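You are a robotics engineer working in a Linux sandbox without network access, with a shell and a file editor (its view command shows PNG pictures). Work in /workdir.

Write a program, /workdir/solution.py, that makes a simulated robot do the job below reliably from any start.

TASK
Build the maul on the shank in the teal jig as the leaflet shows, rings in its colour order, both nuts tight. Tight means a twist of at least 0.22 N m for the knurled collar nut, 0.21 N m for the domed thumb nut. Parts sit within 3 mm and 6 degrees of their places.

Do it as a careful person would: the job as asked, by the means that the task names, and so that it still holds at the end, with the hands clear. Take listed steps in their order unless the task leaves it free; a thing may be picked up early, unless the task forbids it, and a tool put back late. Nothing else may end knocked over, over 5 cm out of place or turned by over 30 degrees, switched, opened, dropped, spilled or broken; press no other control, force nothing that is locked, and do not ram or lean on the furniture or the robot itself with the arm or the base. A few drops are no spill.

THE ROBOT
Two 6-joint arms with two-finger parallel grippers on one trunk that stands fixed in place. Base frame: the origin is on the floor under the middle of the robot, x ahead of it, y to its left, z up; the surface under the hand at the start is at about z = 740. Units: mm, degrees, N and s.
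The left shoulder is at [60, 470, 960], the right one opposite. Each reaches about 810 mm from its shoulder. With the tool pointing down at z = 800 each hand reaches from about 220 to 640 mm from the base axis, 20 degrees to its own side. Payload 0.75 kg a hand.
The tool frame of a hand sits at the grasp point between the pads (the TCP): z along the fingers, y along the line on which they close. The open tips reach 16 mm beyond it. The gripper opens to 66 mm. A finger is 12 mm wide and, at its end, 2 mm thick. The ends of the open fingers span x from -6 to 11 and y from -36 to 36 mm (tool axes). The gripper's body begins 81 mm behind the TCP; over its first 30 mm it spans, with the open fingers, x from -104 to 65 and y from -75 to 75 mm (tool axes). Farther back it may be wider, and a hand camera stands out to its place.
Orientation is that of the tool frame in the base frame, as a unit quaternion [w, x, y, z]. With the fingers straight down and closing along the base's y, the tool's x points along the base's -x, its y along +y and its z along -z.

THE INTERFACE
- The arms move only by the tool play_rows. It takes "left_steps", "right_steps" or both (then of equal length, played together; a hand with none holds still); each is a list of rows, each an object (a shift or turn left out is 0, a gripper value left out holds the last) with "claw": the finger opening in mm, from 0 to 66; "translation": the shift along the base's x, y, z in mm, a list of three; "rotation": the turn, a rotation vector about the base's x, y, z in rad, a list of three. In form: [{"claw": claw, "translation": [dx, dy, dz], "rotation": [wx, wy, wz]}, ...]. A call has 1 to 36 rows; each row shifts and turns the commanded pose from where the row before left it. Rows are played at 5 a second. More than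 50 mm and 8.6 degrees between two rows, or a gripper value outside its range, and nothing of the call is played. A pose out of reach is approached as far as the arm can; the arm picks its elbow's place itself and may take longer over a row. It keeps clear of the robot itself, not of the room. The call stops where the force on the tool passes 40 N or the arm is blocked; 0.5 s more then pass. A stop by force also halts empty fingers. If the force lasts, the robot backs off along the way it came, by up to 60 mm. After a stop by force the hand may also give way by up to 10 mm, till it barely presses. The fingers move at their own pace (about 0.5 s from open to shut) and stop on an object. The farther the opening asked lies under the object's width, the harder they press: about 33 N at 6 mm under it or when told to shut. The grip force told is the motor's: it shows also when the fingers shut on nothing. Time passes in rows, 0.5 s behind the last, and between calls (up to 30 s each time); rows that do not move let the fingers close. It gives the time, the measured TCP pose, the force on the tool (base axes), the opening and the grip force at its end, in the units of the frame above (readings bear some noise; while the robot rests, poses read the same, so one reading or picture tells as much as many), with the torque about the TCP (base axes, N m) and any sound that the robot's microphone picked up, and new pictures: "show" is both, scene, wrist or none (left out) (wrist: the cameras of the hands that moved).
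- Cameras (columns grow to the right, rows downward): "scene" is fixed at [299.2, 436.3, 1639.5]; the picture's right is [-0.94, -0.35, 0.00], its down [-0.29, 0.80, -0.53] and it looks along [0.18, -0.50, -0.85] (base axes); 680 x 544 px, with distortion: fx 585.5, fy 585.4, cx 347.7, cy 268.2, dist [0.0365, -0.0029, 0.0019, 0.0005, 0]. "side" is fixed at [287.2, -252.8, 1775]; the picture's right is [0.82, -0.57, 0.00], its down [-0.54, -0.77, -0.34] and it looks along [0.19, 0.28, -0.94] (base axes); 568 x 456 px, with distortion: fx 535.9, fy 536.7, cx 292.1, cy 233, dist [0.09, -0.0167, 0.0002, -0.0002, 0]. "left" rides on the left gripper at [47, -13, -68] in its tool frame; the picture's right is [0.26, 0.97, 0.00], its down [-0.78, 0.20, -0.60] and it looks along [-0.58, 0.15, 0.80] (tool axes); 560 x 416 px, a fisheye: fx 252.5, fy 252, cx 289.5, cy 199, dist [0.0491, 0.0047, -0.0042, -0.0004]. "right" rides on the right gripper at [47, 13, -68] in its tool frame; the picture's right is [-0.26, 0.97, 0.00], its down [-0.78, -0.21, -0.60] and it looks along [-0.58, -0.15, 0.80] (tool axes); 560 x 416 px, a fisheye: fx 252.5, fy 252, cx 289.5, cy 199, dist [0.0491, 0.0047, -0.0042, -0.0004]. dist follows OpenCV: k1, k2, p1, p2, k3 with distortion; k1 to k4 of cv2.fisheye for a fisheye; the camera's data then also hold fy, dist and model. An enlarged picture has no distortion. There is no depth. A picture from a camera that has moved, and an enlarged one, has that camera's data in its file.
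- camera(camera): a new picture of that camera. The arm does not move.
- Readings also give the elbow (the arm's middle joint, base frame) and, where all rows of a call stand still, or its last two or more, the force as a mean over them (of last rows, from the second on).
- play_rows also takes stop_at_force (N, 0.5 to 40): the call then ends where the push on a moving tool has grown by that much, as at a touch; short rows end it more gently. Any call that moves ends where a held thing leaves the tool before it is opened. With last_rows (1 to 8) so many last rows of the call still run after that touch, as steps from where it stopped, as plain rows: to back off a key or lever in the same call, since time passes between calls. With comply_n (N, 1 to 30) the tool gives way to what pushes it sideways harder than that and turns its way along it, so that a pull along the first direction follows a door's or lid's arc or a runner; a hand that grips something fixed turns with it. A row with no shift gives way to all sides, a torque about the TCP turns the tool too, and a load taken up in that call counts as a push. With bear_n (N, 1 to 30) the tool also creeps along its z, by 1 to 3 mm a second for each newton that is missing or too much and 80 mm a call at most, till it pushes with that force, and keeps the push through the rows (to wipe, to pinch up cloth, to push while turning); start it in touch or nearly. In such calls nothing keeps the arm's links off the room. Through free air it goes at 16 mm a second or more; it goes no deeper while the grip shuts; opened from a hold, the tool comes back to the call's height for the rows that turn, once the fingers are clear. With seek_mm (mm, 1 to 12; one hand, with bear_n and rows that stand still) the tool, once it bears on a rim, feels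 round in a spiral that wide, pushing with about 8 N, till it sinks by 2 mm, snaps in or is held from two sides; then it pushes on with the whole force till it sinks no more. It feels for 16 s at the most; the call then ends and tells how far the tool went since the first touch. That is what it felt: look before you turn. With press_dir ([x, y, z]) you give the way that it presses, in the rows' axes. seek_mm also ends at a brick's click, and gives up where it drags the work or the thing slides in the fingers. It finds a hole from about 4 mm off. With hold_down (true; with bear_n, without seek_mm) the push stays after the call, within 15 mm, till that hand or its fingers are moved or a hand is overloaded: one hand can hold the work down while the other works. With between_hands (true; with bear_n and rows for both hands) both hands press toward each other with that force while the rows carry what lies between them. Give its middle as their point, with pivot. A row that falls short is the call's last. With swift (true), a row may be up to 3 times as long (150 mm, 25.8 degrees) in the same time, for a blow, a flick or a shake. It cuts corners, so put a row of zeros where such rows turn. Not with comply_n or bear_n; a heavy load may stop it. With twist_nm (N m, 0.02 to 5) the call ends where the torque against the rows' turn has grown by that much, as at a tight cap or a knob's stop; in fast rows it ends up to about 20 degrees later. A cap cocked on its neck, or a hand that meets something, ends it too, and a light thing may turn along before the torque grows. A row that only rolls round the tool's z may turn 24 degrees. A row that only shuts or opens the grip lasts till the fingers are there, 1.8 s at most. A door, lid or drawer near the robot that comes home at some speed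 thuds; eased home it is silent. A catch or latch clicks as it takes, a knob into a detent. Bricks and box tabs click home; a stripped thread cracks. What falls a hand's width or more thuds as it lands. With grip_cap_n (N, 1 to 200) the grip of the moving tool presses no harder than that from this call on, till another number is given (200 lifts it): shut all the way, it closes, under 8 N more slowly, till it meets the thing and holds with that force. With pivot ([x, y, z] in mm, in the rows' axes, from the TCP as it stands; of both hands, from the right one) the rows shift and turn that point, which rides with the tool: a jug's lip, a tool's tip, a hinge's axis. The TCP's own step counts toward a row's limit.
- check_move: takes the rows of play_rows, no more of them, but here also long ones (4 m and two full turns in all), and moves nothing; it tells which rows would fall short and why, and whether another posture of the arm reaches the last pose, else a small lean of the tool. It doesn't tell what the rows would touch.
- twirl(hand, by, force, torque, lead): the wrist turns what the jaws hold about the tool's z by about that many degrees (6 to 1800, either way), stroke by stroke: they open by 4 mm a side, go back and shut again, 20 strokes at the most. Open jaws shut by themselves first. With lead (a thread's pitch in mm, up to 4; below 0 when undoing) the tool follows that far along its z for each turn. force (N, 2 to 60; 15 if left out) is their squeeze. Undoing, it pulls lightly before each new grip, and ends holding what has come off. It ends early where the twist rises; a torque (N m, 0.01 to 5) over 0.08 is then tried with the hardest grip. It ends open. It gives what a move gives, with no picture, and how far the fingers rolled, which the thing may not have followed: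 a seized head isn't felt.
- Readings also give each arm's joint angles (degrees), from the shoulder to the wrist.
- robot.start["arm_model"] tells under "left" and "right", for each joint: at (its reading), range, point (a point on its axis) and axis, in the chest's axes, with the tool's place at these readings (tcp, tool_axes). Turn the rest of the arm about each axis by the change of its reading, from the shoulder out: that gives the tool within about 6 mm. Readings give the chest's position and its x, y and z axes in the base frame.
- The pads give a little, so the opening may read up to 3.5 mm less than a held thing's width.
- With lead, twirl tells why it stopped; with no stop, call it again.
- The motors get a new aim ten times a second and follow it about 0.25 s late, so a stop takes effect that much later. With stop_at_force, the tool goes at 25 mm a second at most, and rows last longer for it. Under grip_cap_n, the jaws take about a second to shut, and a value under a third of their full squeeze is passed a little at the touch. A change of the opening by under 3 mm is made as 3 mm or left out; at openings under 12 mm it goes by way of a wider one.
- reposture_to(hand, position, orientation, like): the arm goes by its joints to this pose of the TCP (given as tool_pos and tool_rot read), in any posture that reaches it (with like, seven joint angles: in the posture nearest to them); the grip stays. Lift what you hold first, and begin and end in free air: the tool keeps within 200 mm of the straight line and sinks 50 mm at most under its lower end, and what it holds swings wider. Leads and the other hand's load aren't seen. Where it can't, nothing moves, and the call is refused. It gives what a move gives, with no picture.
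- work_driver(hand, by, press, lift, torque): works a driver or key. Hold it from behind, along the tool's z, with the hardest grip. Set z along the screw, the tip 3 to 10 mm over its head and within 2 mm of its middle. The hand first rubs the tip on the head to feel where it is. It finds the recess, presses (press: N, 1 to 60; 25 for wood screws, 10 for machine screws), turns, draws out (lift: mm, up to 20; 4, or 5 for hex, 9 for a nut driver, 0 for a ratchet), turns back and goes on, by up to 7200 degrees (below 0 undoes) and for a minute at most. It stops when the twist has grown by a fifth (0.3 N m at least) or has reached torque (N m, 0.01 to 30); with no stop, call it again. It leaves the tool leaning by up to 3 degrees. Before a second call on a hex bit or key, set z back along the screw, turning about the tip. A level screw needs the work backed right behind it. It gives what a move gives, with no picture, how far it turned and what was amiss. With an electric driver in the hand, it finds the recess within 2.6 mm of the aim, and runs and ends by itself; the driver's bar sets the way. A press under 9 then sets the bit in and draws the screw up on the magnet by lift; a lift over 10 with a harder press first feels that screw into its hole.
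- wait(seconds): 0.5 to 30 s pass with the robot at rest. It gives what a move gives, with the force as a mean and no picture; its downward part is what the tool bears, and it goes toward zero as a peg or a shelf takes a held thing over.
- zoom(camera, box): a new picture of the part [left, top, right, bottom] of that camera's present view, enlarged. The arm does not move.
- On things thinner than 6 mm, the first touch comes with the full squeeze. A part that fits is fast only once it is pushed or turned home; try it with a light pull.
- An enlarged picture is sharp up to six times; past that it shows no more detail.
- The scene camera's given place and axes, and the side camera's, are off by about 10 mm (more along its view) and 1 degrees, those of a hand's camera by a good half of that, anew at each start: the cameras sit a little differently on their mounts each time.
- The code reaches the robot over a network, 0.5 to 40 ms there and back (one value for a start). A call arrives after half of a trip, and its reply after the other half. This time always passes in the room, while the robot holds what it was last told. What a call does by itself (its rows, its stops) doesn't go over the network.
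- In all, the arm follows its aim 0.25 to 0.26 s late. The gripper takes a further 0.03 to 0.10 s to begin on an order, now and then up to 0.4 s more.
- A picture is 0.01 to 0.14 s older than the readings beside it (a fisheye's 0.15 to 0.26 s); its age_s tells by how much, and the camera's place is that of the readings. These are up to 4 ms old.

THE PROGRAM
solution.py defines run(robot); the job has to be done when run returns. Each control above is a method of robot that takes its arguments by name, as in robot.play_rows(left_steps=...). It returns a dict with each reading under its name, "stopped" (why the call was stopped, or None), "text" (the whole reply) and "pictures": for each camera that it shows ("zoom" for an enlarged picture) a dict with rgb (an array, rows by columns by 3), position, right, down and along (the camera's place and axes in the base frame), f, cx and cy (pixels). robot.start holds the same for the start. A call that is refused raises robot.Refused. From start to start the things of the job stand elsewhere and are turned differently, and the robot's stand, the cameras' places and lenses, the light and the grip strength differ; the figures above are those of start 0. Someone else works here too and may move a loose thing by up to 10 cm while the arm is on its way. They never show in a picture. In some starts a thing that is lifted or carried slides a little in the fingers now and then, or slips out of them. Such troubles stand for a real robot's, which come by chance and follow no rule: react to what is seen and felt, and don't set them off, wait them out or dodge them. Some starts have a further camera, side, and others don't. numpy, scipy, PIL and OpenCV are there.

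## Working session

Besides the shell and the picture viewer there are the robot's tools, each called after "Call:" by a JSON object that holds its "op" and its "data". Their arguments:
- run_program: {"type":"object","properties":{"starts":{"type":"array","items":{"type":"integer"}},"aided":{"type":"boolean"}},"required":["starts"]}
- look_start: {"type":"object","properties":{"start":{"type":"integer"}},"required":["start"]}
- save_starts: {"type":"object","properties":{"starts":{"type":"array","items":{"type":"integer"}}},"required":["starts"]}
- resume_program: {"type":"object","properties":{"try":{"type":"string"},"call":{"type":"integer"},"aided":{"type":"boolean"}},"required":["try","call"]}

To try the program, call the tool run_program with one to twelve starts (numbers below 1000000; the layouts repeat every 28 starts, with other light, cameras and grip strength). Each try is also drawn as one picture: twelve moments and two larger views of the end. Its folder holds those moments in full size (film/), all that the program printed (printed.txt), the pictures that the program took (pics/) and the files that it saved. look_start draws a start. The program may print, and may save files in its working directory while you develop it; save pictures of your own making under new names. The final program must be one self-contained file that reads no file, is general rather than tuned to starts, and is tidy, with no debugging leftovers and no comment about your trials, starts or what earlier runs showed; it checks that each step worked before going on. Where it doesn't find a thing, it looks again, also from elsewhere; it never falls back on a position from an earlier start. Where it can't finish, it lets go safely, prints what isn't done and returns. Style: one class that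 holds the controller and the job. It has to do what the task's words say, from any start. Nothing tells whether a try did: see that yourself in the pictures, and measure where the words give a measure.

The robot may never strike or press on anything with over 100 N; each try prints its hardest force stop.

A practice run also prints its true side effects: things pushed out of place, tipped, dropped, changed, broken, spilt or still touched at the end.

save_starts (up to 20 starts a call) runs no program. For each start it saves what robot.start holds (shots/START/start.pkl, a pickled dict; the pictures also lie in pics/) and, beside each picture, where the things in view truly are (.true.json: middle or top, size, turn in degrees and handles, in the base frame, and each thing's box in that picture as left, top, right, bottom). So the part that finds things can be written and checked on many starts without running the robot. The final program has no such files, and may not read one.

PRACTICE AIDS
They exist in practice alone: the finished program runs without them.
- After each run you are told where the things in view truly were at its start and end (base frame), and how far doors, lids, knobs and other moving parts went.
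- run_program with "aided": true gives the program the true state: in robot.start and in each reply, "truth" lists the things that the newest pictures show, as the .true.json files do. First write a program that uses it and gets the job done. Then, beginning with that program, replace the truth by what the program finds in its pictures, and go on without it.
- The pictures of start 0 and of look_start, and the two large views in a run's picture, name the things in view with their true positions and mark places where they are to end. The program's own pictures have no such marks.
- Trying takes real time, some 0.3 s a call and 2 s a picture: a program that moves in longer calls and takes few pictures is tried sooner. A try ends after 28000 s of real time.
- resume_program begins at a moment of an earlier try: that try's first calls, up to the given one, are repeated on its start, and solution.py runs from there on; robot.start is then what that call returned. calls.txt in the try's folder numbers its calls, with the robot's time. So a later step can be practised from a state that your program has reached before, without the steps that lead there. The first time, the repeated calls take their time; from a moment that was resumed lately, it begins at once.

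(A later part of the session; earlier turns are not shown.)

View /workdir/runs/031_start115/film.png

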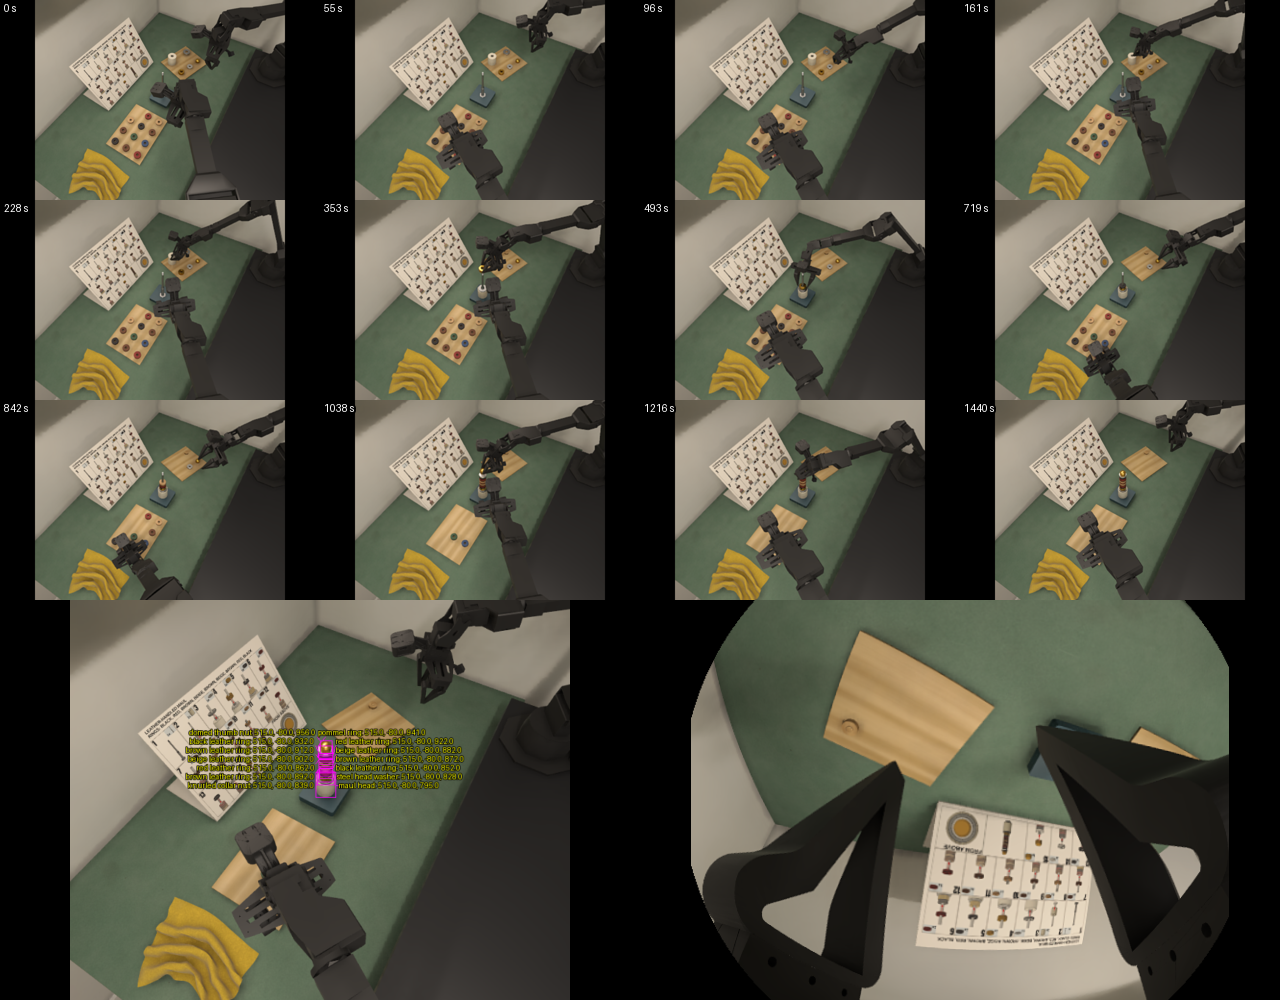

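Call:
{"op": "run_program", "data": {"starts": [120,121,122,124,125,126]}}

```text
start 120: the program ran to its end; ended at 1269 s after 687 calls; force stops 0; side effects: none; picture: runs/032_start120/film.png
truly, at the start (base frame, mm): maul head middle [570.0, -294.0, 776.0], turned 79.0 degrees; steel head washer middle [545.0, -420.0, 757.0], turned 79.0 degrees; black leather ring middle [528.0, 138.0, 751.0], turned 111.0 degrees; red leather ring middle [419.0, 235.0, 751.0], turned 111.0 degrees; brown leather ring middle [566.0, 223.0, 751.0], turned 111.0 degrees; beige leather ring middle [490.0, 53.0, 751.0], turned 111.0 degrees; brown leather ring middle [481.0, 259.0, 751.0], turned 111.0 degrees; beige leather ring middle [590.0, 162.0, 751.0], turned 111.0 degrees; brown leather ring middle [467.0, 114.0, 751.0], turned 111.0 degrees; red leather ring middle [552.0, 77.0, 751.0], turned 111.0 degrees; black leather ring middle [542.0, 283.0, 751.0], turned 111.0 degrees; pommel ring middle [460.0, -334.0, 750.0], turned 79.0 degrees; knurled collar nut middle [474.0, -263.0, 754.0], turned 79.0 degrees; domed thumb nut middle [447.0, -403.0, 756.0], turned 79.0 degrees; blue leather ring middle [443.0, 174.0, 751.0], turned 111.0 degrees; green leather ring middle [504.0, 198.0, 751.0], turned 111.0 degrees
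truly, at the end (base frame, mm): maul head middle [515.0, -80.0, 795.0], turned 96.0 degrees; steel head washer middle [515.0, -80.0, 828.0], turned 106.0 degrees; black leather ring middle [515.0, -80.0, 852.0], turned 89.0 degrees; red leather ring middle [515.0, -80.0, 862.0], turned 85.0 degrees; brown leather ring middle [515.0, -80.0, 892.0], turned 74.0 degrees; beige leather ring middle [515.0, -80.0, 902.0], turned 90.0 degrees; brown leather ring middle [515.0, -80.0, 872.0], turned 77.0 degrees; beige leather ring middle [515.0, -80.0, 882.0], turned 79.0 degrees; brown leather ring middle [515.0, -80.0, 912.0], turned 86.0 degrees; red leather ring middle [515.0, -80.0, 922.0], turned 82.0 degrees; black leather ring middle [515.0, -80.0, 932.0], turned 63.0 degrees; pommel ring middle [515.0, -80.0, 941.0], turned 75.0 degrees; knurled collar nut middle [515.0, -80.0, 839.0], turned 75.0 degrees; domed thumb nut middle [515.0, -80.0, 956.0], turned 81.0 degrees; blue leather ring middle [443.0, 174.0, 751.0], turned 111.0 degrees; maul parts board middle [509.0, -344.0, 748.0], turned -101.0 degrees
The collar nut is tight: it bears a twist of 0.47 N m.
The thumb nut is tight: it bears a twist of 0.34 N m.
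The maul is built.

start 121: the program ran to its end; ended at 1275 s after 687 calls; force stops 0; side effects: none; picture: runs/032_start121/film.png
truly, at the start (base frame, mm): maul head middle [567.0, -239.0, 776.0], turned 113.0 degrees; steel head washer middle [617.0, -357.0, 757.0], turned 113.0 degrees; black leather ring middle [524.0, 129.0, 751.0], turned 96.0 degrees; red leather ring middle [444.0, 251.0, 751.0], turned 96.0 degrees; brown leather ring middle [582.0, 201.0, 751.0], turned 96.0 degrees; beige leather ring middle [465.0, 57.0, 751.0], turned 96.0 degrees; brown leather ring middle [510.0, 258.0, 751.0], turned 96.0 degrees; beige leather ring middle [589.0, 136.0, 751.0], turned 96.0 degrees; brown leather ring middle [458.0, 122.0, 751.0], turned 96.0 degrees; red leather ring middle [531.0, 64.0, 751.0], turned 96.0 degrees; black leather ring middle [575.0, 265.0, 751.0], turned 96.0 degrees; pommel ring middle [498.0, -333.0, 750.0], turned 113.0 degrees; knurled collar nut middle [470.0, -267.0, 754.0], turned 113.0 degrees; domed thumb nut middle [525.0, -398.0, 756.0], turned 113.0 degrees; blue leather ring middle [451.0, 187.0, 751.0], turned 96.0 degrees; green leather ring middle [517.0, 194.0, 751.0], turned 96.0 degrees
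truly, at the end (base frame, mm): maul head middle [515.0, -80.0, 795.0], turned 127.0 degrees; steel head washer middle [515.0, -80.0, 828.0], turned 139.0 degrees; black leather ring middle [515.0, -80.0, 852.0], turned 78.0 degrees; red leather ring middle [515.0, -80.0, 862.0], turned 69.0 degrees; brown leather ring middle [515.0, -80.0, 872.0], turned 65.0 degrees; beige leather ring middle [515.0, -80.0, 882.0], turned 82.0 degrees; brown leather ring middle [515.0, -80.0, 912.0], turned 56.0 degrees; beige leather ring middle [515.0, -80.0, 902.0], turned 66.0 degrees; brown leather ring middle [515.0, -80.0, 892.0], turned 75.0 degrees; red leather ring middle [515.0, -80.0, 922.0], turned 69.0 degrees; black leather ring middle [515.0, -80.0, 932.0], turned 49.0 degrees; pommel ring middle [515.0, -80.0, 941.0], turned 120.0 degrees; knurled collar nut middle [515.0, -80.0, 839.0], turned 117.0 degrees; domed thumb nut middle [515.0, -80.0, 956.0], turned 127.0 degrees; blue leather ring middle [451.0, 187.0, 751.0], turned 96.0 degrees; green leather ring middle [517.0, 194.0, 751.0], turned 96.0 degrees
The collar nut is tight: it bears a twist of 0.42 N m.
The thumb nut is tight: it bears a twist of 0.39 N m.
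The maul is built.

start 122: the program ran to its end; ended at 1238 s after 688 calls; force stops 0; side effects: none; picture: runs/032_start122/film.png
truly, at the start (base frame, mm): maul head middle [589.0, -259.0, 776.0], turned 72.0 degrees; steel head washer middle [549.0, -381.0, 757.0], turned 72.0 degrees; black leather ring middle [552.0, 130.0, 751.0], turned 82.0 degrees; red leather ring middle [503.0, 267.0, 751.0], turned 82.0 degrees; brown leather ring middle [626.0, 185.0, 751.0], turned 82.0 degrees; beige leather ring middle [478.0, 74.0, 751.0], turned 82.0 degrees; brown leather ring middle [569.0, 258.0, 751.0], turned 82.0 degrees; beige leather ring middle [617.0, 121.0, 751.0], turned 82.0 degrees; brown leather ring middle [486.0, 138.0, 751.0], turned 82.0 degrees; red leather ring middle [543.0, 65.0, 751.0], turned 82.0 degrees; black leather ring middle [634.0, 250.0, 751.0], turned 82.0 degrees; pommel ring middle [475.0, -285.0, 750.0], turned 72.0 degrees; knurled collar nut middle [497.0, -217.0, 754.0], turned 72.0 degrees; domed thumb nut middle [453.0, -352.0, 756.0], turned 72.0 degrees; maul shank middle [515.0, -80.0, 856.0], turned -90.0 degrees; maul jig middle [515.0, -80.0, 752.0], turned -90.0 degrees
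truly, at the end (base frame, mm): maul head middle [515.0, -80.0, 795.0], turned 88.0 degrees; steel head washer middle [515.0, -80.0, 828.0], turned 102.0 degrees; black leather ring middle [515.0, -80.0, 932.0], turned 47.0 degrees; red leather ring middle [515.0, -80.0, 862.0], turned 50.0 degrees; brown leather ring middle [515.0, -80.0, 912.0], turned 43.0 degrees; beige leather ring middle [515.0, -80.0, 902.0], turned 62.0 degrees; brown leather ring middle [515.0, -80.0, 872.0], turned 46.0 degrees; beige leather ring middle [515.0, -80.0, 882.0], turned 54.0 degrees; brown leather ring middle [515.0, -80.0, 892.0], turned 58.0 degrees; red leather ring middle [515.0, -80.0, 922.0], turned 54.0 degrees; black leather ring middle [515.0, -80.0, 852.0], turned 49.0 degrees; pommel ring middle [515.0, -80.0, 941.0], turned 71.0 degrees; knurled collar nut middle [515.0, -80.0, 839.0], turned 74.0 degrees; domed thumb nut middle [515.0, -80.0, 956.0], turned 77.0 degrees; blue leather ring middle [495.0, 203.0, 751.0], turned 82.0 degrees; maul parts board middle [522.0, -300.0, 748.0], turned -108.0 degrees
The collar nut is tight: it bears a twist of 0.52 N m.
The thumb nut is tight: it bears a twist of 0.40 N m.
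The maul is built.

start 124: the program ran to its end; ended at 1232 s after 669 calls; force stops 0; side effects: none; picture: runs/032_start124/film.png
truly, at the start (base frame, mm): maul head middle [531.0, -287.0, 776.0], turned 111.0 degrees; steel head washer middle [576.0, -407.0, 757.0], turned 111.0 degrees; black leather ring middle [539.0, 139.0, 751.0], turned 92.0 degrees; red leather ring middle [469.0, 267.0, 751.0], turned 92.0 degrees; brown leather ring middle [603.0, 206.0, 751.0], turned 92.0 degrees; beige leather ring middle [475.0, 72.0, 751.0], turned 92.0 degrees; brown leather ring middle [535.0, 269.0, 751.0], turned 92.0 degrees; beige leather ring middle [605.0, 141.0, 751.0], turned 92.0 degrees; brown leather ring middle [473.0, 137.0, 751.0], turned 92.0 degrees; red leather ring middle [541.0, 74.0, 751.0], turned 92.0 degrees; black leather ring middle [601.0, 271.0, 751.0], turned 92.0 degrees; pommel ring middle [459.0, -378.0, 750.0], turned 111.0 degrees; knurled collar nut middle [434.0, -311.0, 754.0], turned 111.0 degrees; domed thumb nut middle [483.0, -444.0, 756.0], turned 111.0 degrees; maul shank middle [515.0, -80.0, 856.0], turned -90.0 degrees; blue leather ring middle [471.0, 202.0, 751.0], turned 92.0 degrees
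truly, at the end (base frame, mm): maul head middle [515.0, -80.0, 795.0], turned 127.0 degrees; steel head washer middle [515.0, -80.0, 828.0], turned 142.0 degrees; black leather ring middle [515.0, -80.0, 852.0], turned 75.0 degrees; red leather ring middle [515.0, -80.0, 862.0], turned 67.0 degrees; brown leather ring middle [515.0, -80.0, 872.0], turned 51.0 degrees; beige leather ring middle [515.0, -80.0, 882.0], turned 83.0 degrees; brown leather ring middle [515.0, -80.0, 892.0], turned 61.0 degrees; beige leather ring middle [515.0, -80.0, 902.0], turned 69.0 degrees; brown leather ring middle [515.0, -80.0, 912.0], turned 76.0 degrees; red leather ring middle [515.0, -80.0, 922.0], turned 76.0 degrees; black leather ring middle [515.0, -80.0, 932.0], turned 53.0 degrees; pommel ring middle [515.0, -80.0, 941.0], turned 136.0 degrees; knurled collar nut middle [515.0, -80.0, 839.0], turned 114.0 degrees; domed thumb nut middle [515.0, -80.0, 956.0], turned 134.0 degrees; blue leather ring middle [471.0, 202.0, 751.0], turned 92.0 degrees; maul parts board middle [506.0, -361.0, 748.0], turned -69.0 degrees
The collar nut is tight: it bears a twist of 0.41 N m.
The thumb nut is tight: it bears a twist of 0.42 N m.
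The maul is built.

start 125: the program ran to its end; ended at 1280 s after 699 calls; force stops 0; side effects: none; picture: runs/032_start125/film.png
truly, at the start (base frame, mm): maul head middle [593.0, -306.0, 776.0], turned 91.0 degrees; steel head washer middle [595.0, -434.0, 757.0], turned 91.0 degrees; black leather ring middle [508.0, 126.0, 751.0], turned 78.0 degrees; red leather ring middle [470.0, 267.0, 751.0], turned 78.0 degrees; brown leather ring middle [586.0, 176.0, 751.0], turned 78.0 degrees; beige leather ring middle [430.0, 76.0, 751.0], turned 78.0 degrees; brown leather ring middle [535.0, 254.0, 751.0], turned 78.0 degrees; beige leather ring middle [573.0, 113.0, 751.0], turned 78.0 degrees; brown leather ring middle [444.0, 140.0, 751.0], turned 78.0 degrees; red leather ring middle [495.0, 63.0, 751.0], turned 78.0 degrees; black leather ring middle [599.0, 240.0, 751.0], turned 78.0 degrees; pommel ring middle [494.0, -368.0, 750.0], turned 91.0 degrees; knurled collar nut middle [493.0, -296.0, 754.0], turned 91.0 degrees; domed thumb nut middle [495.0, -438.0, 756.0], turned 91.0 degrees; maul shank middle [515.0, -80.0, 856.0], turned -90.0 degrees; blue leather ring middle [457.0, 203.0, 751.0], turned 78.0 degrees
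truly, at the end (base frame, mm): maul head middle [515.0, -80.0, 795.0], turned 113.0 degrees; steel head washer middle [515.0, -80.0, 828.0], turned 125.0 degrees; black leather ring middle [515.0, -80.0, 932.0], turned 45.0 degrees; red leather ring middle [515.0, -80.0, 862.0], turned 48.0 degrees; brown leather ring middle [515.0, -80.0, 872.0], turned 48.0 degrees; beige leather ring middle [515.0, -80.0, 882.0], turned 64.0 degrees; brown leather ring middle [515.0, -80.0, 892.0], turned 41.0 degrees; beige leather ring middle [515.0, -80.0, 902.0], turned 49.0 degrees; brown leather ring middle [515.0, -80.0, 912.0], turned 51.0 degrees; red leather ring middle [515.0, -80.0, 922.0], turned 53.0 degrees; black leather ring middle [515.0, -80.0, 852.0], turned 48.0 degrees; pommel ring middle [515.0, -80.0, 941.0], turned 98.0 degrees; knurled collar nut middle [515.0, -80.0, 839.0], turned 103.0 degrees; domed thumb nut middle [515.0, -80.0, 956.0], turned 109.0 degrees; blue leather ring middle [457.0, 203.0, 751.0], turned 78.0 degrees; green leather ring middle [522.0, 190.0, 751.0], turned 78.0 degrees
The collar nut is tight: it bears a twist of 0.43 N m.
The thumb nut is tight: it bears a twist of 0.27 N m.
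The maul is built.

start 126: the program ran to its end; ended at 1280 s after 686 calls; force stops 0; side effects: none; picture: runs/032_start126/film.png
truly, at the start (base frame, mm): maul head middle [597.0, -327.0, 776.0], turned 73.0 degrees; steel head washer middle [559.0, -450.0, 757.0], turned 73.0 degrees; black leather ring middle [556.0, 136.0, 751.0], turned 106.0 degrees; red leather ring middle [457.0, 244.0, 751.0], turned 106.0 degrees; brown leather ring middle [602.0, 217.0, 751.0], turned 106.0 degrees; beige leather ring middle [510.0, 56.0, 751.0], turned 106.0 degrees; brown leather ring middle [520.0, 262.0, 751.0], turned 106.0 degrees; beige leather ring middle [619.0, 155.0, 751.0], turned 106.0 degrees; brown leather ring middle [492.0, 118.0, 751.0], turned 106.0 degrees; red leather ring middle [574.0, 74.0, 751.0], turned 106.0 degrees; black leather ring middle [584.0, 280.0, 751.0], turned 106.0 degrees; pommel ring middle [484.0, -355.0, 750.0], turned 73.0 degrees; knurled collar nut middle [505.0, -286.0, 754.0], turned 73.0 degrees; domed thumb nut middle [463.0, -422.0, 756.0], turned 73.0 degrees; blue leather ring middle [475.0, 181.0, 751.0], turned 106.0 degrees; maul shank middle [515.0, -80.0, 856.0], turned -90.0 degrees
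truly, at the end (base frame, mm): maul head middle [515.0, -80.0, 795.0], turned 96.0 degrees; steel head washer middle [515.0, -80.0, 828.0], turned 112.0 degrees; black leather ring middle [515.0, -80.0, 932.0], turned 70.0 degrees; red leather ring middle [515.0, -80.0, 862.0], turned 76.0 degrees; brown leather ring middle [515.0, -80.0, 872.0], turned 74.0 degrees; beige leather ring middle [515.0, -80.0, 902.0], turned 83.0 degrees; brown leather ring middle [515.0, -80.0, 892.0], turned 66.0 degrees; beige leather ring middle [515.0, -80.0, 882.0], turned 59.0 degrees; brown leather ring middle [515.0, -80.0, 912.0], turned 77.0 degrees; red leather ring middle [515.0, -80.0, 922.0], turned 75.0 degrees; black leather ring middle [515.0, -80.0, 852.0], turned 69.0 degrees; pommel ring middle [515.0, -80.0, 941.0], turned 83.0 degrees; knurled collar nut middle [515.0, -80.0, 839.0], turned 82.0 degrees; domed thumb nut middle [515.0, -80.0, 956.0], turned 85.0 degrees; blue leather ring middle [475.0, 181.0, 751.0], turned 106.0 degrees; maul parts board middle [531.0, -369.0, 748.0], turned -107.0 degrees
The collar nut is tight: it bears a twist of 0.42 N m.
The thumb nut is tight: it bears a twist of 0.36 N m.
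The maul is built.
```

```bash
cd /workdir && cmp solution.py runs/032_start126/solution.py && cmp solution.py runs/031_start114/solution.py && echo same && grep -c "^class " solution.py && grep -n -i -E "truth|pickle|imwrite|trace|debug" solution.py; cat runs/03[12]_*/printed.txt | sort | uniq -c | cut -c1-120
```

```text
same
1
      1 Setback with the collar nut: stopped in row 5 (right hand): the held thing left the tool; the commanded pose is 
      1 Setback with the head: stopped in row 4 (right hand): the held thing left the tool; the commanded pose is now th
      1 Setback with the head: stopped in row 7 (right hand): the held thing left the tool; the commanded pose is now th
      3 The collar nut is tight: it bears a twist of 0.41 N m.
      3 The collar nut is tight: it bears a twist of 0.42 N m.
      1 The collar nut is tight: it bears a twist of 0.43 N m.
      2 The collar nut is tight: it bears a twist of 0.44 N m.
      1 The collar nut is tight: it bears a twist of 0.46 N m.
      1 The collar nut is tight: it bears a twist of 0.47 N m.
      1 The collar nut is tight: it bears a twist of 0.52 N m.
     12 The maul is built.
      1 The thumb nut is tight: it bears a twist of 0.27 N m.
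      3 The thumb nut is tight: it bears a twist of 0.32 N m.
      1 The thumb nut is tight: it bears a twist of 0.34 N m.
      1 The thumb nut is tight: it bears a twist of 0.36 N m.
      1 The thumb nut is tight: it bears a twist of 0.38 N m.
      1 The thumb nut is tight: it bears a twist of 0.39 N m.
      1 The thumb nut is tight: it bears a twist of 0.40 N m.
      1 The thumb nut is tight: it bears a twist of 0.41 N m.
      2 The thumb nut is tight: it bears a twist of 0.42 N m.
```

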